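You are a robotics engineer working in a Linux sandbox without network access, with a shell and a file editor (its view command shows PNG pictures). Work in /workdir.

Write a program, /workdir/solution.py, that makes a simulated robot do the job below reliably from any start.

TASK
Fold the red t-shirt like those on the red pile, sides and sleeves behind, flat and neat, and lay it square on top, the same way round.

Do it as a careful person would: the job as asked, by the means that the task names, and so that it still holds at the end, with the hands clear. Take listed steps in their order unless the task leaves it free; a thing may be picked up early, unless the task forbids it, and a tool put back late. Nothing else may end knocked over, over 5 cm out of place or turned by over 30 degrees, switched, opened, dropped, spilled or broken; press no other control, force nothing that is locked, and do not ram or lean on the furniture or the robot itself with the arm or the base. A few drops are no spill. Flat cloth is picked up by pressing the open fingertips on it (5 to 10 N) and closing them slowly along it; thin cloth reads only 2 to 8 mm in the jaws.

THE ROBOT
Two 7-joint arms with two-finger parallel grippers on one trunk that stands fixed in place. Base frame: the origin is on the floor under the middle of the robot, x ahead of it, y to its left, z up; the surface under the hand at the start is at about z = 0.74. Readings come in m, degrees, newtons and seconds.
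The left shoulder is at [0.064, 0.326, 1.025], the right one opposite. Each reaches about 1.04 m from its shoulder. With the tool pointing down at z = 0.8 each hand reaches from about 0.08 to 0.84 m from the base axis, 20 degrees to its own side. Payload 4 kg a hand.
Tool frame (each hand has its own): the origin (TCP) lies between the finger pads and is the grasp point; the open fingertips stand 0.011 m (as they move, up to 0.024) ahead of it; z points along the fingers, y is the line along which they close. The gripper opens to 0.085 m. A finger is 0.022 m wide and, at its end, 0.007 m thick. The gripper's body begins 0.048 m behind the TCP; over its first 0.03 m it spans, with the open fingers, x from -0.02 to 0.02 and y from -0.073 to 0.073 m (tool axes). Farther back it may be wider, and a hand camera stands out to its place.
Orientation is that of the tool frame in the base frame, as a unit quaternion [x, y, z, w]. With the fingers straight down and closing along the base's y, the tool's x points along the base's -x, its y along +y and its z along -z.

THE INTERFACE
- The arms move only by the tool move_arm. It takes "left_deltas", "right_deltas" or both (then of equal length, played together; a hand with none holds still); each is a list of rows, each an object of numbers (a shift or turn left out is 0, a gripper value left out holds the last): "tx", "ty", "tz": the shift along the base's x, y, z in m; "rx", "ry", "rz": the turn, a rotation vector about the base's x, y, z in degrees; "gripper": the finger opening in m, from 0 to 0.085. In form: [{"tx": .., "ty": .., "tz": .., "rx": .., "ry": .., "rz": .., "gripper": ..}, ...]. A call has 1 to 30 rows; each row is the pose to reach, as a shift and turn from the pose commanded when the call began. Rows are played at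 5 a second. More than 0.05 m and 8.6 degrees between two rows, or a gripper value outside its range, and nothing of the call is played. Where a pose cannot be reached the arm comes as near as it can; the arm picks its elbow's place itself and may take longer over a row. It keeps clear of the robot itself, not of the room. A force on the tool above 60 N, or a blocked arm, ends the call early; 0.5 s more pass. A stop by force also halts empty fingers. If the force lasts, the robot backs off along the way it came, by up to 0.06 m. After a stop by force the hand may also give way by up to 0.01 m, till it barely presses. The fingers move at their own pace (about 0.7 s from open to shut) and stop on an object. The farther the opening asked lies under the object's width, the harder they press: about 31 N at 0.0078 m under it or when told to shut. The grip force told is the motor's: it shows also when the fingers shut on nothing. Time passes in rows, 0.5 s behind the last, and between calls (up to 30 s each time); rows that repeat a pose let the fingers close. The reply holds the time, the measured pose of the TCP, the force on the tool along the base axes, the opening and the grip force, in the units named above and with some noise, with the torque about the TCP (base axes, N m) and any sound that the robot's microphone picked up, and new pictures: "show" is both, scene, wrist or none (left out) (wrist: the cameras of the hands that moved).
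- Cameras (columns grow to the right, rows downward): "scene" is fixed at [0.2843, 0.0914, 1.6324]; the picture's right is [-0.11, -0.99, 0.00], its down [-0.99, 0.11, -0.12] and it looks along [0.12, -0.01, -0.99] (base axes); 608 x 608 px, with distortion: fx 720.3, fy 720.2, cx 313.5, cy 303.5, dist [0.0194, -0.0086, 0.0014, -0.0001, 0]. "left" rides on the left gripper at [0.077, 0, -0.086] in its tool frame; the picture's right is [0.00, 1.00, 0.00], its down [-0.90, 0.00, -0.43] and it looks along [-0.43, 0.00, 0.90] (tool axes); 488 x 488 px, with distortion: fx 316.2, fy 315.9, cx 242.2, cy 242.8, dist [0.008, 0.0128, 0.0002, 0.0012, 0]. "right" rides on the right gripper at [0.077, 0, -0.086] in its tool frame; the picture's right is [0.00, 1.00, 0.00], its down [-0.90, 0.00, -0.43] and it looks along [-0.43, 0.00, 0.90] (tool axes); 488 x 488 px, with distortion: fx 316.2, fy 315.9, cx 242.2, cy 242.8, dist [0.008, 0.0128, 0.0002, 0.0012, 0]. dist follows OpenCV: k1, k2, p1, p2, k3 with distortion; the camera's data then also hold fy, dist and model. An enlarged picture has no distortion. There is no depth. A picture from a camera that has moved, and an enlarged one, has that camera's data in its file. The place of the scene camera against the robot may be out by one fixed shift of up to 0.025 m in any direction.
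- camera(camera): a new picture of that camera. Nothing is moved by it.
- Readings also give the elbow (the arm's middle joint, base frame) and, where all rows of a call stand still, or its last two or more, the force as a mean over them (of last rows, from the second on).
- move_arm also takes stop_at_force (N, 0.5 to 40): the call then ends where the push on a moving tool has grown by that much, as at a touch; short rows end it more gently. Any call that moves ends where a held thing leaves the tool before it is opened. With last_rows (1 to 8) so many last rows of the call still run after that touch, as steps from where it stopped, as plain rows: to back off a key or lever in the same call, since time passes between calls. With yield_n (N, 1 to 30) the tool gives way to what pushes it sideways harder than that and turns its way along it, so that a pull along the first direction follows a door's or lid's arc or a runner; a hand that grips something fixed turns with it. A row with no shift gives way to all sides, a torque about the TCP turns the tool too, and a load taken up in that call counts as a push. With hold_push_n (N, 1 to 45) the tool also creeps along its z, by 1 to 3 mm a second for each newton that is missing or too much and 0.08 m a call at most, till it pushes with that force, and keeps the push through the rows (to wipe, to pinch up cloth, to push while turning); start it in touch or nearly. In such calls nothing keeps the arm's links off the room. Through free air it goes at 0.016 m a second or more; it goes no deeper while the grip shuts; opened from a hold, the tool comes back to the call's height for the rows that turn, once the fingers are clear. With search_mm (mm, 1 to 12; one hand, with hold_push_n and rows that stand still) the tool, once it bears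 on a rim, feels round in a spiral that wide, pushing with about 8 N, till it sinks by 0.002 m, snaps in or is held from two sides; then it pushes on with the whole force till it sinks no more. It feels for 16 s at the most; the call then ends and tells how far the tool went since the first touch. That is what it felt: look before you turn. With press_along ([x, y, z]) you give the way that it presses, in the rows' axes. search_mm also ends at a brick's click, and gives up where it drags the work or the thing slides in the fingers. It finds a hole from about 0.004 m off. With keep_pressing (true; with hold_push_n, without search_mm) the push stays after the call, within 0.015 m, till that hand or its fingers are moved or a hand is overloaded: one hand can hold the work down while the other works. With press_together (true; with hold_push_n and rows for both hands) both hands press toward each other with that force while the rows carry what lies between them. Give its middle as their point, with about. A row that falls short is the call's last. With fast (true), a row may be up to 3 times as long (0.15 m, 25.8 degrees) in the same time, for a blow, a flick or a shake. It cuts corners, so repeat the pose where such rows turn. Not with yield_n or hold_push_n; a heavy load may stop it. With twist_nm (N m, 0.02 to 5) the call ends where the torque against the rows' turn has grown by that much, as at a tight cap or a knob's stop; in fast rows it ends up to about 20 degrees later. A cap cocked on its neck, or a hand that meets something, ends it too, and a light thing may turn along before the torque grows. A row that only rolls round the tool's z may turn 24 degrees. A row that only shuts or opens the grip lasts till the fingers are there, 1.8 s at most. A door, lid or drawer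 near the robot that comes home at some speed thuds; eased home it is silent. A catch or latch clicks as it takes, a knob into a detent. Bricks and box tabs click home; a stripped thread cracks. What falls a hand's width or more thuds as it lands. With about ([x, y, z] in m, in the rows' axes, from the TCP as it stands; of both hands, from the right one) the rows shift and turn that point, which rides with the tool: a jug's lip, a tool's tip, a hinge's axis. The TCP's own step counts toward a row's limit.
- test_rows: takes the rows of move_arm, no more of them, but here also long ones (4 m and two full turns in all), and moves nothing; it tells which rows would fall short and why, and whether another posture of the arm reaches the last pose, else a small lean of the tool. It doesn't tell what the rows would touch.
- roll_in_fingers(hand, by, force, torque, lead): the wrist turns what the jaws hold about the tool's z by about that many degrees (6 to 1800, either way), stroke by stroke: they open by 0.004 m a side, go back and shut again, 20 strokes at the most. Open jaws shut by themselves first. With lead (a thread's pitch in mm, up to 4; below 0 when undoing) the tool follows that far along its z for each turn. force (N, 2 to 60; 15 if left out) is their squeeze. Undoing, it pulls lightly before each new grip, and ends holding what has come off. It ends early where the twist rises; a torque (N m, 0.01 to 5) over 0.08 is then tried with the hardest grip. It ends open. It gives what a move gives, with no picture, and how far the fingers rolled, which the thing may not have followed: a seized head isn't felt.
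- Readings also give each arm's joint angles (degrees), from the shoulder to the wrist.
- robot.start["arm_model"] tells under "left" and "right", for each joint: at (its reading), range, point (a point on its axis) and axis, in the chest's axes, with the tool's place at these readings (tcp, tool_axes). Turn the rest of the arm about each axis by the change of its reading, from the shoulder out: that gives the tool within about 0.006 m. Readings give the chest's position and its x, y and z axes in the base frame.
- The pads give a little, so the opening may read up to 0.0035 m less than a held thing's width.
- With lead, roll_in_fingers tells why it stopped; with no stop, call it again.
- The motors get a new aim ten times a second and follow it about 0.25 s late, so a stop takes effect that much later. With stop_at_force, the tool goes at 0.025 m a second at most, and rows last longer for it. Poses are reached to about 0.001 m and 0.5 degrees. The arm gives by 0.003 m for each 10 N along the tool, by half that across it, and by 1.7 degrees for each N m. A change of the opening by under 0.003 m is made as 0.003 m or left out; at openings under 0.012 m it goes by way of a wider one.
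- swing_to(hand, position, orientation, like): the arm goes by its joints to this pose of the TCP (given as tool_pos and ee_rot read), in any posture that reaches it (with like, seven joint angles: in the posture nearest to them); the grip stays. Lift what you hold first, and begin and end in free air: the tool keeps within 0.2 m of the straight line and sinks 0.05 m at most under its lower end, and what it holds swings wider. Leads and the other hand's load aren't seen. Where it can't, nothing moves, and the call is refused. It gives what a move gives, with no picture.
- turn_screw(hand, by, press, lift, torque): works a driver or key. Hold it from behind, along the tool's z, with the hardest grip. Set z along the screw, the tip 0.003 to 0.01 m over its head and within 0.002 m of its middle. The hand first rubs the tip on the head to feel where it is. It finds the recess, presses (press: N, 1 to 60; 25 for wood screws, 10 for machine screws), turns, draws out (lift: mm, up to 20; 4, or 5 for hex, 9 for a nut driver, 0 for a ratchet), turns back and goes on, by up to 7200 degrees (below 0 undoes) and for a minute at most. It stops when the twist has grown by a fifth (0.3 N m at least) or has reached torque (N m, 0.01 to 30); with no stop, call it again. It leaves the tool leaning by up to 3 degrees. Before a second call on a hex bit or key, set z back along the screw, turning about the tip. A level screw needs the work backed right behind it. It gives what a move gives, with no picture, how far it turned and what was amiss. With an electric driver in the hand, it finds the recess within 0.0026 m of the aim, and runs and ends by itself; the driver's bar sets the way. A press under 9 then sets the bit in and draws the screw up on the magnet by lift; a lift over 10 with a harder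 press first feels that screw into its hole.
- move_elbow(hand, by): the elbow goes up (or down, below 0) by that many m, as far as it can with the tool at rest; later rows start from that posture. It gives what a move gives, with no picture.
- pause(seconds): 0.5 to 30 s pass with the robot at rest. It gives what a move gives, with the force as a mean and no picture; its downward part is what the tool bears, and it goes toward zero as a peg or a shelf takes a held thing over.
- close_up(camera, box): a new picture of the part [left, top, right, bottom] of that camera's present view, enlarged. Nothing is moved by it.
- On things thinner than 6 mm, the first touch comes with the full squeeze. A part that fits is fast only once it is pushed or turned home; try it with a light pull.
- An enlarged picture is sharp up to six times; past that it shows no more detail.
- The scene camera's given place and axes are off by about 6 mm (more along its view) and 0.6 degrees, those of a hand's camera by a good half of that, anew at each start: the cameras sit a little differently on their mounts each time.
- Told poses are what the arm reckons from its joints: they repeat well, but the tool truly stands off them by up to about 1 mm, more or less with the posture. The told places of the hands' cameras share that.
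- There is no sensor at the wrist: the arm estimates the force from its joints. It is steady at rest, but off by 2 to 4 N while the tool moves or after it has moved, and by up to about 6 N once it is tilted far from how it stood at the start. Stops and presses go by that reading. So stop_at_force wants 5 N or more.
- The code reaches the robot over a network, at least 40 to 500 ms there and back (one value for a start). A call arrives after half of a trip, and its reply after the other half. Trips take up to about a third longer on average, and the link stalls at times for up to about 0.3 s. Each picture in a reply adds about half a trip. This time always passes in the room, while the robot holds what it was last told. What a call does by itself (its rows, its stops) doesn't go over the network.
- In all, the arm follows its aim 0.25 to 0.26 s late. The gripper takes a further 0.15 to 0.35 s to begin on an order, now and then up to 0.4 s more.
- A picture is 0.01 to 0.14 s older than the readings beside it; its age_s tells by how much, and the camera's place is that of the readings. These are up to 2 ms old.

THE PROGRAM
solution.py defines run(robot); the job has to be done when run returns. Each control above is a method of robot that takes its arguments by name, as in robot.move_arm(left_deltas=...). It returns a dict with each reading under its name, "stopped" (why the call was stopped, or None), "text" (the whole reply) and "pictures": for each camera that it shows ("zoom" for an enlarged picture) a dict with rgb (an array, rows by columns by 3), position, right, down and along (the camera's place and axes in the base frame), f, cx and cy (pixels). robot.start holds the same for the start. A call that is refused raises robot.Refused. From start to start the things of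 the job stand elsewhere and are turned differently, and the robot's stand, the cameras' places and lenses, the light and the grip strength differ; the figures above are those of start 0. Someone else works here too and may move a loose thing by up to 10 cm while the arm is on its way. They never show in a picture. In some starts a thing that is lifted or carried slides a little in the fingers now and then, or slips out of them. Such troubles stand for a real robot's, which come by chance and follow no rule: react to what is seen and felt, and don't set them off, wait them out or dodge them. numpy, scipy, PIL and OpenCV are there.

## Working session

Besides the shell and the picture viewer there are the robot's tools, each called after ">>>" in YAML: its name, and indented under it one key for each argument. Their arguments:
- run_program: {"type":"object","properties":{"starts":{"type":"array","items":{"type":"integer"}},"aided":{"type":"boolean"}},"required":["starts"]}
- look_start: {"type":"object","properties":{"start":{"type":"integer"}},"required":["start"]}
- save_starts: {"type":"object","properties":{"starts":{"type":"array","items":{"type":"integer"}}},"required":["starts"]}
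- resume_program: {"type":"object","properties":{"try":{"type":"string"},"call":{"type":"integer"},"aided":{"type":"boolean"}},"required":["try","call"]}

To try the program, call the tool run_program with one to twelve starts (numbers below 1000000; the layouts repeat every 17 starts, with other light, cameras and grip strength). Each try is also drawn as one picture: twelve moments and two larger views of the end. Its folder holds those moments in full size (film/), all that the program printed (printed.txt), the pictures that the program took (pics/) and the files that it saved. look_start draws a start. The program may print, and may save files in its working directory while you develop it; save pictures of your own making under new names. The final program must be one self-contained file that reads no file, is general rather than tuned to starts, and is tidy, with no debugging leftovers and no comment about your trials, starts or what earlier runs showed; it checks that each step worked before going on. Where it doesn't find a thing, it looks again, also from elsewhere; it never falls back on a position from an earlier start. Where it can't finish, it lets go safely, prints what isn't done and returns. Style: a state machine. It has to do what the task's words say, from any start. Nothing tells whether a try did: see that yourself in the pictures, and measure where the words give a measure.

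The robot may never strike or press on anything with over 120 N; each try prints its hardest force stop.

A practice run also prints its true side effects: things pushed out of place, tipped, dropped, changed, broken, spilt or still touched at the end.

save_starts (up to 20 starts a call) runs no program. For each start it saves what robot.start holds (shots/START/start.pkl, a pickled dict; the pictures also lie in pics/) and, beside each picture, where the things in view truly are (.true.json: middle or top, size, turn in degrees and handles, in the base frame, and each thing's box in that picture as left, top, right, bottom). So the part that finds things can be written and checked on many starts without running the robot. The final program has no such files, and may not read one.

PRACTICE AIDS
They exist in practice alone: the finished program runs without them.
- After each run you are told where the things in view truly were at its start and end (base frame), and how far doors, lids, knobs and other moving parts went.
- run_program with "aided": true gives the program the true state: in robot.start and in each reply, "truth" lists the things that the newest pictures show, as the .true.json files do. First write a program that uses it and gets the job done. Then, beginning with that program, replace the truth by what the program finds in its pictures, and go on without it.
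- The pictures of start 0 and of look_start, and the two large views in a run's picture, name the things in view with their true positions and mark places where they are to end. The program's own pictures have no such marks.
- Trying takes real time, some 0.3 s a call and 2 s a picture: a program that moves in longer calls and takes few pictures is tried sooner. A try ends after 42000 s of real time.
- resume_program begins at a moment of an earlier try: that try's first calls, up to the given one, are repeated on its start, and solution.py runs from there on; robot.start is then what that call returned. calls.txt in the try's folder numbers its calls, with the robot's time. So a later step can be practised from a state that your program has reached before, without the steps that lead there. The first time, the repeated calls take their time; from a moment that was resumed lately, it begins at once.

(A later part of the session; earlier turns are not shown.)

```bash
cd /workdir; cat src/c_see.py src/d_cell.py
```

```text
# ---------------------------------------------------------------- seeing

def redness(rgb):
    rgb = cv2.GaussianBlur(rgb.astype(np.float32), (0, 0), 0.7)
    return (rgb[..., 0] - rgb[..., 1]) / (rgb[..., 0] + rgb[..., 1] + 12)


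def project(picture, points):
    """Pixels of points in the base frame; far outside for those behind the camera."""
    offset = np.asarray(points) - np.asarray(picture["position"])
    depth = offset @ np.asarray(picture["along"])
    x = offset @ np.asarray(picture["right"]) / np.maximum(depth, 1e-3)
    y = offset @ np.asarray(picture["down"]) / np.maximum(depth, 1e-3)
    k = picture.get("dist")
    if k is not None:
        r2 = np.minimum(x * x + y * y, 2.0)
        scale = 1 + k[0] * r2 + k[1] * r2 * r2
        x, y = (x * scale + 2 * k[2] * x * y + k[3] * (r2 + 2 * x * x),
                y * scale + 2 * k[3] * x * y + k[2] * (r2 + 2 * y * y))
    pixels = np.stack([picture["f"] * x + picture["cx"],
                       picture.get("fy", picture["f"]) * y + picture["cy"]], -1)
    return np.where((depth > 0.02)[..., None], np.clip(pixels, -1e4, 1e4), -1e4)


def past_fingers(picture):
    """A weight for each pixel of a hand camera: none where the gripper is in the way."""
    rows, cols = picture["rgb"].shape[:2]
    x = np.abs(np.arange(cols) - picture["cx"])[None, :] / picture["f"]
    y = (np.arange(rows) - picture["cy"])[:, None] / picture["f"]
    gap = 0.29 - 4.0 * (OPEN - picture.get("opening", OPEN))
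    free = (y < 0.115) | ((x < gap) & (y < 0.52)) | (x > 0.52 + 1.1 * (y - 0.115))
    free[[0, -1], :] = False
    free[:, [0, -1]] = False
    return np.minimum(cv2.distanceTransform(free.astype(np.uint8), cv2.DIST_L2, 3) / 30, 1)


def disc(radius):
    size = 2 * max(int(round(radius)), 1) + 1
    return cv2.getStructuringElement(cv2.MORPH_ELLIPSE, (size, size))


class TopView:
    """Pictures of the hand cameras, laid together on a level plane at height z."""

    def __init__(self, pictures, z, low=(0.0, -1.3), high=(1.3, 1.3), cell=0.003):
        self.low, self.cell = np.array(low, float), cell
        self.xy = np.stack(np.meshgrid(*(np.arange(a, b, cell) for a, b in zip(low, high)),
                                       indexing="ij"), -1)
        points = np.dstack([self.xy, np.full(self.xy.shape[:2], z)])
        self.layers = []
        for picture in pictures:
            pixels = project(picture, points).astype(np.float32)
            planes = np.dstack([redness(picture["rgb"]), picture["rgb"].mean(2),
                                past_fingers(picture)]).astype(np.float32)
            red, grey, weight = cv2.split(cv2.remap(planes, pixels, None, cv2.INTER_LINEAR))
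            ray = points - np.asarray(picture["position"])
            weight = weight * (ray[..., 2] ** 2 / norm(ray) ** 3) ** 2
            self.layers.append((red, grey, weight))
        total = sum(weight for _, _, weight in self.layers)
        self.seen = total > 0
        self.red = sum(red * weight for red, _, weight in self.layers) / (total + 1e-12)
        self.grey = sum(grey * weight for _, grey, weight in self.layers) / (total + 1e-12)

    def sample(self, plane, points, order=1):
        index = (np.asarray(points, float) - self.low) / self.cell
        return ndimage.map_coordinates(np.asarray(plane, np.float32), np.moveaxis(index, -1, 0).reshape(2, -1),
                                       order=order).reshape(index.shape[:-1])

    def grow(self, mask, by):
        change = cv2.dilate if by > 0 else cv2.erode
        return change(mask.astype(np.uint8), disc(abs(by) / self.cell)) > 0

    def blobs(self, table=None, without=None, least=0.004):
        """The red things in view, largest first."""
        level = 0.28
        if table is not None:
            margin = table.margin(self.xy)
            level = np.where(margin > 0.012, 0.19, np.where(margin > -0.08, 0.29, 9))
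        red = self.red > level
        if without is not None:
            red &= ~without
        speck = 0.004 if table is None else self.cell
        red = self.grow(self.grow(red, -speck), speck)
        labels, count = ndimage.label(red)
        sizes = ndimage.sum(red, labels, range(1, count + 1)) * self.cell ** 2
        return [Blob(self, labels == k + 1) for k in np.argsort(-sizes) if sizes[k] > least]


class Blob:
    """One red thing in a top view, with the pale print on it."""

    def __init__(self, view, red):
        self.view = view
        self.mask = ndimage.binary_fill_holes(view.grow(view.grow(red, 0.006), -0.006) | red)
        self.points = view.xy[self.mask]
        self.area = len(self.points) * view.cell ** 2
        self.centre = self.points.mean(0)
        contours, _ = cv2.findContours(self.mask.astype(np.uint8), cv2.RETR_EXTERNAL, cv2.CHAIN_APPROX_NONE)
        self.outline = view.low + max(contours, key=len)[:, 0, ::-1] * view.cell
        inside = self.mask.astype(np.uint8)
        signed = cv2.distanceTransform(inside, cv2.DIST_L2, 5) - cv2.distanceTransform(1 - inside, cv2.DIST_L2, 5)
        self.signed = (signed - 0.5 * np.sign(signed)) * view.cell
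        self.whole = bool(view.seen[view.grow(self.mask, 0.01)].all())
        pale = (view.grow(self.mask, -0.008) & (view.red < 0.6 * np.median(view.red[red]))
                & (view.grey > 1.3 * np.median(view.grey[red])))
        self.print_points = view.xy[pale]
        self.print_area = len(self.print_points) * view.cell ** 2

    def mark(self, near):
        """The middle of the print that lies nearest, and the heading of its lines; None if there is none."""
        points = self.print_points
        for radius in (0.12, 0.09, 0.085):
            points = self.print_points[norm(self.print_points - near) < radius]
            if len(points) * self.view.cell ** 2 < 0.002:
                return None
            near = points.mean(0)
        return near, heading(np.linalg.eigh(np.cov(points.T))[1][:, 1])

    def tip(self, way):
        """The corner that reaches farthest along `way`, the way from it into the cloth, and
        whether the view ends there."""
        tip = self.outline[np.argmax(self.outline @ way)]
        inward = unit(self.points[norm(self.points - tip) < 0.04].mean(0) - tip)
        cut = self.view.sample(self.view.seen, tip + 0.008 * np.array([way, -inward])).min() < 0.5
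        return tip, inward, bool(cut)

    def sharpest(self, penalty):
        """The corner that stands out most, but for a `penalty` on the places of the outline."""
        size = 2 * int(0.03 / self.view.cell) + 1
        kernel = disc(size // 2).astype(np.float32)
        fill = self.view.sample(cv2.filter2D(self.mask.astype(np.float32), -1, kernel / kernel.sum()), self.outline)
        return self.outline[np.argmin(fill - 1.5 * norm(self.outline - self.centre) + penalty)]

    def grip_for(self, tip, opening):
        """Where to pinch this corner, and the way into the cloth, so that the fingers get no other cloth."""
        place = self.points[norm(self.points - tip) < 0.019].mean(0)
        inward = heading(self.points[norm(self.points - tip) < 0.03].mean(0) - tip)

        def foreign(angle):
            way = toward(angle)
            fingers = [place + 0.012 * way + side * (opening / 2 + 0.007) * left_of(way) for side in (1, -1)]
            return self.depth(fingers).max() + 1e-4 * abs(angle - inward)
        return place, toward(min(inward + np.arange(-30, 31, 5), key=foreign))

    def depth(self, points):
        """The distance of the points from the outline, positive inside."""
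        index = np.clip((np.asarray(points) - self.view.low) / self.view.cell, 0, np.array(self.mask.shape) - 1.001)
        return self.view.sample(self.signed, self.view.low + index * self.view.cell)

    def edge(self, start, way):
        """Where a ray from inside leaves the cloth."""
        points = start + np.arange(0, 0.8, 0.001)[:, None] * way
        inside = self.depth(points) > 0
        if not inside.any():
            raise Setback("the cloth is not where it was laid")
        first = inside.argmax()
        return points[first + np.append(inside[first:], False).argmin() - 1]


class Frame:
    """Axes on the table: `along` runs to the right and `back` away from the robot."""

    def __init__(self, corner, back):
        self.corner, self.back, self.along = corner, back, -left_of(back)

    def point(self, along, back):
        return self.corner + np.multiply.outer(along, self.along) + np.multiply.outer(back, self.back)

    def local(self, xy):
        offset = np.asarray(xy)[..., :2] - self.corner
        return offset @ self.along, offset @ self.back


class Table(Frame):
    """The table top, from its near left corner; its length is as much as was seen."""

    def __init__(self, corner, back, depth, length):
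        super().__init__(corner, back)
        self.depth, self.length = depth, length

    def margin(self, xy):
        along, back = self.local(xy)
        return np.minimum(along, np.minimum(back, self.depth - back))


def find_table(view, inside):
    """The table under the point `inside`, and whether its left end was seen."""
    edge = []
    for red, grey, weight in view.layers:
        seen = view.grow(weight > 0, -0.01) & ~view.grow(view.grow(red > 0.3, -0.006), 0.03)
        top = view.grow(view.grow((red < 0.11) & (grey > 95), -0.012), 0.012)
        edge.append(view.xy[seen & top & ~view.grow(top, -view.cell)])
    edge = np.concatenate(edge)
    best = (0, None, None)
    for angle in np.arange(-65, 65, 0.25):
        back = toward(angle)
        counts, bins = np.histogram(edge @ back, np.arange(0.1, max(inside @ back - 0.05, 0.15), 0.004))
        counts = np.convolve(counts, [1, 2, 1], "same")
        if counts.max() > best[0]:
            best = (counts.max(), back, bins[counts.argmax()] + 0.002)
    if best[0] * view.cell < 0.5:
        return None, False
    _, back, near = best
    along = -left_of(back)

    def first_edge(start, way, across):
        """How far from `start` the first straight step in brightness lies, and whether there is one."""
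        steps = np.arange(0, 1.4, view.cell)
        points = start + steps[:, None, None] * way + across[None, :, None] * left_of(way)
        strength = np.zeros(len(steps) - 4)
        seen_to = 0.0
        for red, grey, weight in view.layers:
            valid = view.sample(view.grow(weight > 0, -0.01) & ~view.grow(red > 0.3, 0.02), points) > 0.9
            value = np.log(view.sample(grey, points) + 10)
            change = np.where(valid[4:] & valid[:-4], value[4:] - value[:-4], np.nan)
            enough = np.isfinite(change).sum(1) > 0.4 * len(across)
            if enough.any():
                low, high = np.nanpercentile(change[enough], [25, 75], axis=1)
                strength[enough] = np.maximum(strength[enough], np.maximum(low, -high))
                seen_to = max(seen_to, steps[2:-2][enough].max())
        found = np.flatnonzero(strength > 0.05)
        if not len(found):
            return seen_to, False
        return steps[2 + found[0] + strength[found[0]:found[0] + 5].argmax()], True

    foot = inside + (near - inside @ back) * back
    across = np.arange(-0.22, 0.22, 0.01)
    depth = 0.5 + first_edge(foot + 0.5 * back - 0.15 * along, back, across)[0]
    to_left, left_seen = first_edge(foot + 0.33 * back, -along, across)
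    to_right = first_edge(foot + 0.33 * back, along, across)[0]
    return Table(foot - to_left * along, back, depth, to_left + to_right), left_seen


class Packet:
    """A folded shirt seen from above: its middle, the way to its collar and its size."""

    def __init__(self, centre, up, width, length):
        self.centre, self.up, self.width, self.length = np.array(centre), np.array(up), width, length
        self.side = left_of(self.up)

    def point(self, up, side):
        return self.centre + up * self.up + side * self.side

    def local(self, xy):
        offset = np.asarray(xy)[..., :2] - self.centre
        return offset @ self.up, offset @ self.side

    def corners(self):
        return np.array([self.point(u * self.length / 2, s * self.width / 2)
                         for u, s in ((1, 1), (1, -1), (-1, -1), (-1, 1))])

    def distance(self, xy):
        """From its edge, negative inside."""
        up, side = self.local(xy)
        up, side = np.abs(up) - self.length / 2, np.abs(side) - self.width / 2
        return np.hypot(np.maximum(up, 0), np.maximum(side, 0)) + np.minimum(np.maximum(up, side), 0)

    def moved(self, by, turn=0.0):
        return Packet(self.centre + by, toward(heading(self.up) + turn), self.width, self.length)

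    def offset(self, goal):
        return norm(self.corners() - goal.corners()).max()


def fit_packet(blob, up=None):
    """The rectangle along the blob's sides and fold that ends at the collar's points. Unless
    `up` says roughly where the collar is, it is at the end whose edge is the more jagged."""
    centre, size, angle = cv2.minAreaRect(blob.outline.astype(np.float32))
    if (size[0] < size[1]) if up is None else abs(toward(angle) @ up) < 0.7:
        size, angle = size[::-1], angle + 90
    packet = Packet(centre, toward(angle), size[1], size[0])
    along, across = packet.local(blob.outline)
    roughness = []
    for end in (1, -1):
        rim = (end * along > packet.length / 2 - 0.045) & (np.abs(across) < 0.4 * packet.width)
        curve = np.polyfit(across[rim], along[rim], 2) if rim.sum() > 10 else [0]
        roughness.append(np.std(along[rim] - np.polyval(curve, across[rim])) if rim.any() else 0)
    if roughness[1] > roughness[0] if up is None else packet.up @ up < 0:
        angle, along = angle + 180, -along
    body = blob.outline[along < packet.length / 2 - 0.06]

    def build(p):
        top = np.array(centre) + size[0] * toward(angle) / 2
        way = toward(p[0])
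        return Packet(top + p[1] * left_of(way) - p[3] / 2 * way, way, p[2], p[3])

    packet = build(optimize.least_squares(lambda p: build(p).distance(body), [angle, 0, size[1], size[0]],
                                          loss="soft_l1", f_scale=0.003, x_scale=[100, 1, 1, 1]).x)
    along, across = packet.local(blob.outline)
    points = [along[(np.abs(sign * across - 0.07) < 0.05)].max(initial=0) for sign in (1, -1)]
    extra = np.mean(points) - packet.length / 2
    packet = Packet(packet.point(extra / 2, 0), packet.up, packet.width, packet.length + extra)
    packet.misfit = float(np.mean(np.abs(packet.distance(body))))
    return packet


def along_line(*corners):
    return np.concatenate([np.linspace(a, b, max(round(norm(np.subtract(b, a)) / 0.014), 1), endpoint=False)
                           for a, b in zip(corners, corners[1:])])


class Pattern:
    """One half of the flat shirt, laid somewhere on the table. Its places are given from the
    middle of the hem, out to the side and up to the collar."""

    HEM, ARMPIT, CUFF, SLEEVE = (0.252, 0.0), (0.25, 0.423), (0.293, 0.408), (0.368, 0.527)
    SHOULDER, NECK, PRINT = (0.206, 0.628), (0.075, 0.688), 0.475
< truncated lines 309-445 >
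...e, one for each hand named."""
        poses = {hand: self.arms[hand].overlook(xy, self.level + height, self.level) for hand, xy in targets.items()}
        self.go({**poses, **others}, step=0.12, show="wrist")
        return self.arms.pictures(targets)

    def cloth(self, pictures, near, reach=0.5, height=0.003, cell=0.003):
        """The shirt, or its part around `near`, as these pictures show it."""
        view = TopView(pictures, self.level + height, near - reach, near + reach, cell)
        blobs = view.blobs(self.table, self.pile.distance(view.xy) < 0.02, least=0.0006)
        if not blobs:
            raise Setback("no cloth in view")
        return min(blobs, key=lambda blob: norm(blob.points - near).min() - 2 * blob.area)

    def pinch_pose(self, hand, xy, inward, opening, yaw=None, avoid=None):
        """The pose at which both fingertips touch the table around xy. They close across `inward` as
        nearly as the arm's reach and the points to `avoid` allow, the hand turned about as `yaw`."""
        arm = self.arms[hand]
        near = arm.yaw_for(xy) if yaw is None else yaw
        wish = near + wrap(heading(inward) - near, 180)
        turns, leans = (grid.ravel() for grid in np.meshgrid(np.arange(-90, 91, 3.0), np.arange(-50, 51, 1.0)))
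        middle = arm.yaw_for(xy)
        yaws = np.clip(wish + turns, middle - 160, middle + 160)
        tilts = leans[:, None] * toward(yaws).T
        pos = self.above(xy, finger_reach(opening))
        strain = arm.strain(pos, tilts)
        cost = np.abs(yaws - wish) + 1.2 * np.abs(leans) + 1e5 * strain
        if avoid is not None:
            wrists = pos - arm.hand * pointing(tilts)
            cost += 2000 * np.maximum(0.8 * CLEAR - norm(wrists[:, None] - avoid).min(1), 0)
        best = np.argmin(cost)
        if strain[best] > 0.005:
            raise Setback("the cloth lies out of reach")
        lean = np.radians(abs(leans[best]))
        back = finger_reach(opening) * np.sin(lean) - min(0.057 * lean, 0.008)
        pos = self.above(xy - back * unit(tilts[best]), finger_reach(opening) * np.cos(lean) + 0.011 * np.sin(lean))
        return Pose(pos, yaws[best], opening, tilt=tilts[best])

    def closing(self, hand, rows):
        """Poses that shut the fingers with their tips at one height."""
        start = self.arms.pose[hand]
        grips = [*np.linspace(start.grip, 0, rows + 1)[1:], 0, 0]
        return [start.raised(finger_reach(grip) - finger_reach(start.grip) - 0.002 + 0.0006 * (k % 2)).but(grip=grip)
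                for k, grip in enumerate(grips)]

    def pinch(self, places, thick=0.002, least=None):
        """Presses the open fingertips on the cloth and shuts them slowly along it. `places` holds for
        each hand the point, the way in which the cloth is to leave the fingers, their opening and,
        if it matters, the hand's yaw. `least` holds the readings that the cloth in the jaws must have."""
        arms = self.arms
        poses = {}
        for hand in sorted(places, key=lambda hand: -arms[hand].radius(places[hand][0])):
            beside = poses if len(places) == 2 else arms.pose
            avoid = arms[other(hand)].skeleton(beside[other(hand)]) if other(hand) in beside else None
            poses[hand] = self.pinch_pose(hand, *places[hand], avoid=avoid)
            self.twist[hand] = poses[hand].yaw - heading(places[hand][1])
        self.go({hand: [pose.raised(thick + 0.05), pose.raised(thick + 0.012)] for hand, pose in poses.items()},
                step=[0.09, 0.04])
        for hand, pose in poses.items():
            if not self.go({hand: pose.raised(-0.014)}, 0.005, stop_at_force=6):
                raise Setback("the fingers did not meet the table")
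        rows = int(np.ceil(max(pose.grip for pose in poses.values()) / 0.01))
        self.go({hand: self.closing(hand, rows) for hand in places}, step=0.04, rest=2)
        for rise in (0, 0.003):
            self.tighten([hand for hand in places if arms.reading[hand + "_grip_force"] < 7], rise)
        if not all(arms.holds(hand) and arms.width(hand) > (least or {}).get(hand, 0.0014) for hand in places):
            self.release(places)
            raise Missed("the fingers pinched too little")

    def tighten(self, hands, rise):
        """Fingers that have stopped on a soft bunch of cloth take hold anew."""
        for grips in ({hand: max(self.arms.width(hand) - 0.0034, 0.001) for hand in hands}, dict.fromkeys(hands, 0)):
            if grips:
                self.arms.move({hand: [self.arms.pose[hand].raised(rise / 2 + 0.0003 * (k % 2)).but(grip=grip) for k in range(3)]
                                for hand, grip in grips.items()})

    def pinch_tip(self, hand, tip, way):
        """Looks closely at a corner of the cloth that points along `way`, and pinches it."""
        for _ in range(3):
            pose = self.pinch_pose(hand, tip, way, OPEN)
            self.go({hand: pose.but(pos=pose.pos - 0.13 * self.arms[hand].orientation(pose).apply([0, 0, 1]))},
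                    show="wrist")
            blob = self.cloth(self.arms.pictures([hand]), tip, reach=0.14, height=0.006, cell=0.0015)
            tip, inward, cut = blob.tip(way)
            if not cut:
                return self.pinch({hand: (tip + 0.022 * inward, inward, 0.04)}, thick=0.004)
        raise Setback("the corner is not where it was seen")

    def release(self, hands, opening=0.035, rise=0.1):
        """Opens the fingers where they are and draws them back off the cloth."""
        ways = {}
        for hand in hands:
            pose = self.arms.pose[hand]
            away = unit([0, 0, 1] - self.arms.rot(hand).apply([0, 0, 1])) * (pose.pos[2] < self.level + 0.3)
            ways[hand] = [pose.but(pos=pose.pos + way * away, grip=opening)
                          for way in (0.001, 0.002, 0.003, 0.005, 0.025, rise)]
        self.go(ways, step=[0.04] * 5 + [0.08])

    def put_down(self):
        """Lowers what the hands hold, and lets go."""
        holding = [hand for hand in HANDS if self.arms.holds(hand)]
        if holding:
            self.arms.move({hand: self.arms.pose[hand].raised(min(self.level + 0.14 - self.arms.pos(hand)[2], 0))
                            for hand in holding})
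        self.release(HANDS)

    def pat(self, places, along):
        """Presses the right hand's open fingertips on these places of the pile."""
        away = []
        for xy in places:
            pose = self.pinch_pose("right", xy, left_of(along), OPEN)
            self.go({"right": away + [pose.raised(0.12), pose.raised(0.08)]}, step=0.06)
            self.go({"right": pose.raised(0.042)}, 0.005, stop_at_force=6)
            away = [pose.raised(0.12)]
        self.go({"right": away})

    def lift(self, hands, height=0.04):
        return {hand: self.arms.pose[hand].raised(height) for hand in hands}

    def holding(self, hand, xy, height, yaw, lean=0.0):
        """The pose in which the fingertips hold cloth at this place."""
        arm = self.arms[hand]
        pose = Pose(self.above(xy, height + 0.018), arm.yaw_for(xy, yaw), lean=lean)
        return pose.but(pos=self.above(xy, height) - arm.fingertips(pose))

    def yaw_along(self, hand, pull):
        """The yaw at which the cloth in this hand leaves it along `pull`."""
        now = self.arms.pose[hand].yaw
        return now + wrap(heading(pull) + self.twist[hand] - now)

    def carrying(self, hand, xy, height, pull):
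        return self.holding(hand, xy, height, self.yaw_along(hand, pull))

    def apart(self, places):
        """Poses for both hands, each with its place, height and yaw. The one that is nearer to its
        shoulder leans as far as it needs to keep clear of the other arm."""
        near = min(HANDS, key=lambda hand: self.arms[hand].radius(places[hand][0]))
        far = {other(near): self.holding(other(near), *places[other(near)])}
        choices = [{**far, near: self.holding(near, *places[near], lean)} for lean in range(0, 41, 8)]
        return max(choices, key=lambda poses: min(self.arms.gap(poses), CLEAR))

    def turning_yaw(self, hand, start, stations, across, turn):
        """The yaw for a pinch that closes across `across`, from which the hand can turn with the cloth
        and go to the stations with its camera clear of what is below."""
        arm = self.arms[hand]
        tilt = arm.easy_tilt(Pose(self.above(stations[-1], 0.05)))

        def cost(yaw):
            return (abs(arm.yaw_for(start, yaw) - yaw) + max(tilt @ toward(yaw + turn) - 10, 0)
                    + sum(abs(arm.yaw_for(xy, yaw + turn) - yaw - turn) for xy in stations)
                    + 0.01 * abs(yaw + turn / 2 - arm.yaw_for(start)))
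        return min(heading(across) + 180 * np.arange(-1, 4), key=cost)

    def crossing(self, left, right):
        """How far two hands at these places get under each other's arms."""
        depth = 0
        for hand, own, far, sign in (("right", right, left, 1), ("left", left, right, -1)):
            shoulder = self.arms[other(hand)].shoulder[:2]
            arm, offset = far - shoulder, own - shoulder
            aside = sign * (arm[..., 1] * offset[..., 0] - arm[..., 0] * offset[..., 1]) / norm(arm)
            depth = depth + np.maximum(0.12 - aside, 0) * (norm(offset) < norm(arm) + 0.1)
        return depth

    def pushing(self, xy, lean):
        """The pose that holds the right hand's open fingertips just over the table at xy, side by side
        along the pile. The fingers point to the pile's left by `lean`, or as the arm's reach needs."""
        pile = self.pile
        leans, cants = (grid.ravel() for grid in np.meshgrid(np.arange(-50, 41.0), np.arange(-20, 21.0)))
        tilts = cants[:, None] * pile.up + leans[:, None] * pile.side
        reach = finger_reach(OPEN)
        strain = self.arms["right"].strain(self.above(xy, reach + 0.008), tilts)
        best = np.argmin(np.abs(leans - lean) + 3 * np.abs(cants) + 1e5 * strain)
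        tilt = np.radians(tilts[best])
        height = 0.004 + reach * np.cos(norm(tilt)) + 0.011 * abs(tilt @ pile.side) + 0.05 * abs(tilt @ pile.up)
        return Pose(self.above(xy - reach * tilt, height), heading(pile.side), OPEN, tilt=tilts[best])

    def push_pile(self, shift, lean):
        """Slides the pile sideways by its lowest edge, with the fingers leant under its top by `lean`."""
        pile = self.pile
        way = unit(shift)
        touch = pile.centre - way * (pile.width / 2 + 0.016) / max(abs(way @ pile.side), 0.7)
        poses = [self.pushing(touch + run * way, lean * np.sign(way @ pile.side)) for run in np.linspace(-0.04, norm(shift), 6)]
        end = poses[-1].but(pos=poses[-1].pos - at(0.03 * way, 0))
        self.go({"right": [poses[0].raised(0.16), *poses, end, end.raised(0.14)], "left": self.aside("left")},
                step=[0.1, 0.045] + [0.025] * 6 + [0.07])
        self.pile = pile.moved(shift)

    def between(self, left, right):
        """Poses of both hands that hold cloth between them, each at its place and height."""
        along = right[0] - left[0]
        return self.apart({"left": (*left, self.yaw_along("left", along)), "right": (*right, self.yaw_along("right", -along))})

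    def abreast(self, middle, along, span, height):
        """The same at one height; `along` runs from the left hand to the right one."""
        return self.between((middle - span / 2 * along, height), (middle + span / 2 * along, height))

    def held(self):
        """The way from the left hand's pinch to the right one's."""
        return self.arms.grasp("right") - self.arms.grasp("left")

    def span(self):
        return norm(self.held())

    def tension(self):
        """How hard the cloth between the hands pulls them together."""
        way = unit(self.arms.pos("right") - self.arms.pos("left"))
        return float((self.arms.force("left") - self.arms.force("right")) @ way / 2)

    def plan_lane(self, way, span, hang, reach):
        """Where to lay cloth that hangs from both hands, moving away from the robot (`way` 1) or
        toward it (-1). Gives a frame at the middle of the held edge and how far the hands can travel."""
        ends = dict(zip(HANDS, (-span / 2, span / 2)))
        overhang = {"left": 0.03, "right": 0.085}
        origins = self.places()
        plans = []
        for angle in range(-60, 61, 5):
            lanes = Frame(origins, toward(heading(self.table.back) + angle))
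            cost = 0.0004 * abs(angle) + 1.5 * np.maximum(0.03 - self.room(lanes.point(0, -way * hang)), 0)
            for hand, end in ends.items():
                for into, radius, inner, weight in ((0, reach, 0.28, 2), (0.29, 0.72, 0.28, 1), (hang - 0.08, 0.9, 0.22, 2),
                                                    (hang, 0.9, 0.22, 0.5), (hang / 2, 0, 0.28, 0.02)):
                    cost += weight * self.beyond(hand, lanes.point(end, -way * into), radius, inner)
                for extra, into in ((0.02, 0), (overhang[hand], 0.2), (overhang[hand] / 2, 0.4)):
                    cost += 3 * np.maximum(0.025 - self.room(lanes.point(end + np.sign(end) * extra, -way * into)), 0)
            if span < 0.65:
                far, near = (lanes.point(0, -way * into) for into in (-0.01, 0.45)[::int(way)])
                cost += 2 * (self.beyond("left", far, 0.84) + self.beyond("right", near, 0.8) + self.crossing(far, near))
            cost += 3 * np.maximum(span / 2 + 0.1 - (self.pile.centre - origins) @ lanes.along, 0)
            plans.append((cost.min(), Frame(origins[cost.argmin()], lanes.back)))
        lane = min(plans, key=lambda plan: plan[0])[1]
        travels = np.arange(hang, 0.3, -0.01)
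        excess = sum(self.beyond(hand, lane.point(end + 0 * travels, -way * travels), 0.92, 0.22) for hand, end in ends.items())
        return lane, travels[np.argmin(excess)]

    def hang_and_lay(self, way, span, hang, reach=0.85, drop=0.035):
        """Lifts the cloth by the two pinches, spreads it and lays it down so that it trails
        behind the hands."""
        lane, travel = self.plan_lane(way, span, hang, reach)
        self.spot = lane.point(0, -way * 0.22)

        def poses(into, height, span):
            return self.abreast(lane.point(0, -way * into), lane.along, span, height - 0.018)
        safe = min(span, max(self.span() + 0.01, span - 0.12))
        self.go(self.through(self.lift(HANDS), poses(travel, hang, safe)), step=[0.04, 0.075], rest=2 * (safe == span))
        for _ in range(2):
            if self.span() > span - 0.003 or not self.go(poses(travel, hang, span), 0.01, stop_at_force=6):
                break
            if self.tension() > 3.5:
                break
        span = self.span() - np.clip((self.tension() - 4) / 400, 0, 0.03)
        self.go(self.through(poses(travel - 0.03, hang - 0.03, span), poses(min(travel - 0.04, 0.4), 0.41, span),
                             poses(0.04, drop + 0.025, span), poses(0, drop, span - 0.02)), step=0.055)
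        self.release(HANDS)
```

```bash
cd /workdir; sed -n 300,386p src/c_see.py; sed -n 1,62p src/d_cell.py
```

```text
                           for a, b in zip(corners, corners[1:])])


class Pattern:
    """One half of the flat shirt, laid somewhere on the table. Its places are given from the
    middle of the hem, out to the side and up to the collar."""

    HEM, ARMPIT, CUFF, SLEEVE = (0.252, 0.0), (0.25, 0.423), (0.293, 0.408), (0.368, 0.527)
    SHOULDER, NECK, PRINT = (0.206, 0.628), (0.075, 0.688), 0.475
    COLLAR = along_line((-0.097, 0.672), (-0.075, 0.688), (-0.04, 0.674), (0.0, 0.67), (0.04, 0.674), NECK, (0.097, 0.672))
    TOP = np.concatenate([COLLAR, COLLAR, along_line((0.097, 0.672), SHOULDER, (0.28, 0.582))])
    ARM = along_line((0.28, 0.582), SLEEVE, CUFF, ARMPIT, (0.25, 0.3))
    FOOT = along_line((-0.06, 0.0), HEM, (0.25, 0.38))
    BODY = np.array([(out, up) for out in (0.02, 0.1, 0.18) for up in np.arange(0.3, 0.62, 0.06)])

    def __init__(self, origin, angle, mirror):
        self.origin, self.angle, self.mirror = np.array(origin), angle, mirror
        self.up = toward(angle)
        self.out = mirror * left_of(self.up)

    def point(self, place):
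        return self.origin + np.asarray(place) @ np.array([self.out, self.up])

    def misfit(self, blob, rim, shifts=np.zeros(2)):
        """The mean distance of this part of the pattern's edge from the outline."""
        return np.minimum(np.abs(blob.depth(self.point(rim) + shifts[..., None, :])), 0.02).mean(-1)

    def uncovered(self, blob, places, shifts=np.zeros(2)):
        return np.clip(-blob.depth(self.point(places) + shifts[..., None, :]), 0, 0.02).mean(-1)

    def refined(self, blob, rim):
        pivot = rim.mean(0)

        def build(p):
            turned = Pattern((0, 0), self.angle + np.degrees(p[2] / 0.2), self.mirror)
            return Pattern(self.point(pivot) + p[:2] - turned.point(pivot), turned.angle, self.mirror)

        def residual(p):
            return np.append(blob.depth(build(p).point(rim)), 0.1 * p)

        return build(optimize.least_squares(residual, np.zeros(3), loss="cauchy", f_scale=0.005, max_nfev=25,
                                            jac=lambda p: optimize.approx_fprime(p, residual, 0.001)).x)


class Side:
    """One side of the shirt as it lies: `top` is the pattern fitted to its collar and shoulder,
    `corner` that of its hem."""

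    def __init__(self, blob, top):
        self.top = top
        expected = top.point(Pattern.HEM)
        near = blob.outline[norm(blob.outline - expected) < 0.2]
        self.corner, self.open_hem = None, False
        self.doubt = (top.misfit(blob, Pattern.TOP) + 0.3 * top.misfit(blob, Pattern.ARM)
                      + top.uncovered(blob, Pattern.BODY))
        if not len(near):
            self.doubt += 0.02
            return
        self.corner = near[np.argmax(near @ (0.5 * top.out - top.up))]
        self.doubt += 0.03 * norm(self.corner - expected)
        offsets = np.array([(out, up) for out in np.arange(-0.04, 0.07, 0.01) for up in np.arange(-0.06, 0.04, 0.01)])
        guesses = []
        for angle in top.angle + np.arange(-40, 41, 4):
            foot = Pattern((0, 0), angle, top.mirror)
            shifts = self.corner - foot.point(Pattern.HEM - offsets)
            misfit = foot.misfit(blob, Pattern.FOOT, shifts) + foot.uncovered(blob, [(0.2, 0.05), (0.1, 0.05)], shifts)
            guesses.append((misfit.min(), Pattern(shifts[misfit.argmin()], angle, top.mirror)))
        foot = min(guesses, key=lambda guess: guess[0])[1].refined(blob, Pattern.FOOT)
        self.open_hem = foot.misfit(blob, Pattern.FOOT) < 0.0032


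def find_sides(blob):
    """The places where a side of the pattern fits the blob's outline, the surest first."""
    anchors = blob.outline[::max(int(0.006 / blob.view.cell), 1)]
    guesses = []
    for mirror in (1, -1):
        for angle in range(0, 360, 4):
            top = Pattern((0, 0), angle, mirror)
            shifts = anchors - top.point(Pattern.NECK)
            misfit = (top.misfit(blob, Pattern.TOP, shifts) + 0.3 * top.misfit(blob, Pattern.ARM[::2], shifts)
                      + top.uncovered(blob, Pattern.BODY[::2], shifts))
            guesses.append((misfit.min(), Pattern(shifts[misfit.argmin()], angle, mirror)))
    tops = []
    for _, top in sorted(guesses, key=lambda guess: guess[0]):
        if len(tops) < 5 and all(t.mirror != top.mirror or norm(t.point(t.NECK) - top.point(t.NECK)) > 0.04 for t in tops):
            tops.append(top)
    return sorted((Side(blob, top.refined(blob, Pattern.TOP)) for top in tops), key=lambda side: side.doubt)


# ---------------------------------------------------------------- skills

class Bench:
    """The work place as far as it is known, and what the hands can do there."""

    def __init__(self, robot):
        self.arms = Arms(robot)
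        self.level = 0.74
        self.table = None
        self.pile = None
        self.spot = None
        self.twist = {}

    def above(self, xy, height):
        return at(xy, self.level + height)

    def room(self, xy):
        """The distance from the table's edges and from the pile."""
        return np.minimum(self.table.margin(xy), self.pile.distance(xy))

    def places(self, step=0.015):
        along, back = np.meshgrid(np.arange(0.0, 1.4, step), np.arange(0.0, self.table.depth, step))
        return self.table.point(along.ravel(), back.ravel())

    def beyond(self, hand, xy, radius, inner=0.28):
        """How far the places lie outside the region in which that hand works with ease."""
        arm = self.arms[hand]
        r, offset = arm.radius(xy), xy - arm.shoulder[:2]
        across = offset[..., 1] * (-1 if hand == "left" else 1)
        limits = [r - radius, inner - r, np.minimum(inner - 0.01 - xy[..., 0], 0.6 - np.abs(xy[..., 1])),
                  0.24 * across - 0.97 * offset[..., 0], self.table.local(xy)[1] - self.table.depth + 0.1]
        return np.maximum(limits, 0).sum(0)

    def aside(self, hand):
        """A pose out of the other hand's way."""
        arm = self.arms[hand]
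        pos = self.above(arm.shoulder[:2] + ([0.42, 0.08] if hand == "left" else [0.3, -0.32]), 0.45)
        return Pose(pos, arm.yaw_for(pos), OPEN, lean=10)

    def go(self, ways, step=0.09, **options):
        """A move that has to arrive, with everything still in the hands that were to keep it."""
        holding = [hand for hand in HANDS if self.arms.holds(hand)]
        stop = self.arms.move(ways, step, **options)
        for hand in holding:
            if self.arms.pose[hand].grip == 0 and not self.arms.holds(hand):
                raise Setback(f"the cloth slipped out of the {hand} hand")
        if stop and "stop_at_force" not in options:
            raise Stuck(stop)
        return stop

    @staticmethod
    def through(*stations):
        """The ways of the hands through stations, each of which has a pose for every hand."""
        return {hand: [station[hand] for station in stations] for hand in stations[0]}

    def look(self, targets, height=0.52, **others):
        """Pictures of places on the table, one for each hand named."""
        poses = {hand: self.arms[hand].overlook(xy, self.level + height, self.level) for hand, xy in targets.items()}
        self.go({**poses, **others}, step=0.12, show="wrist")
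        return self.arms.pictures(targets)
```

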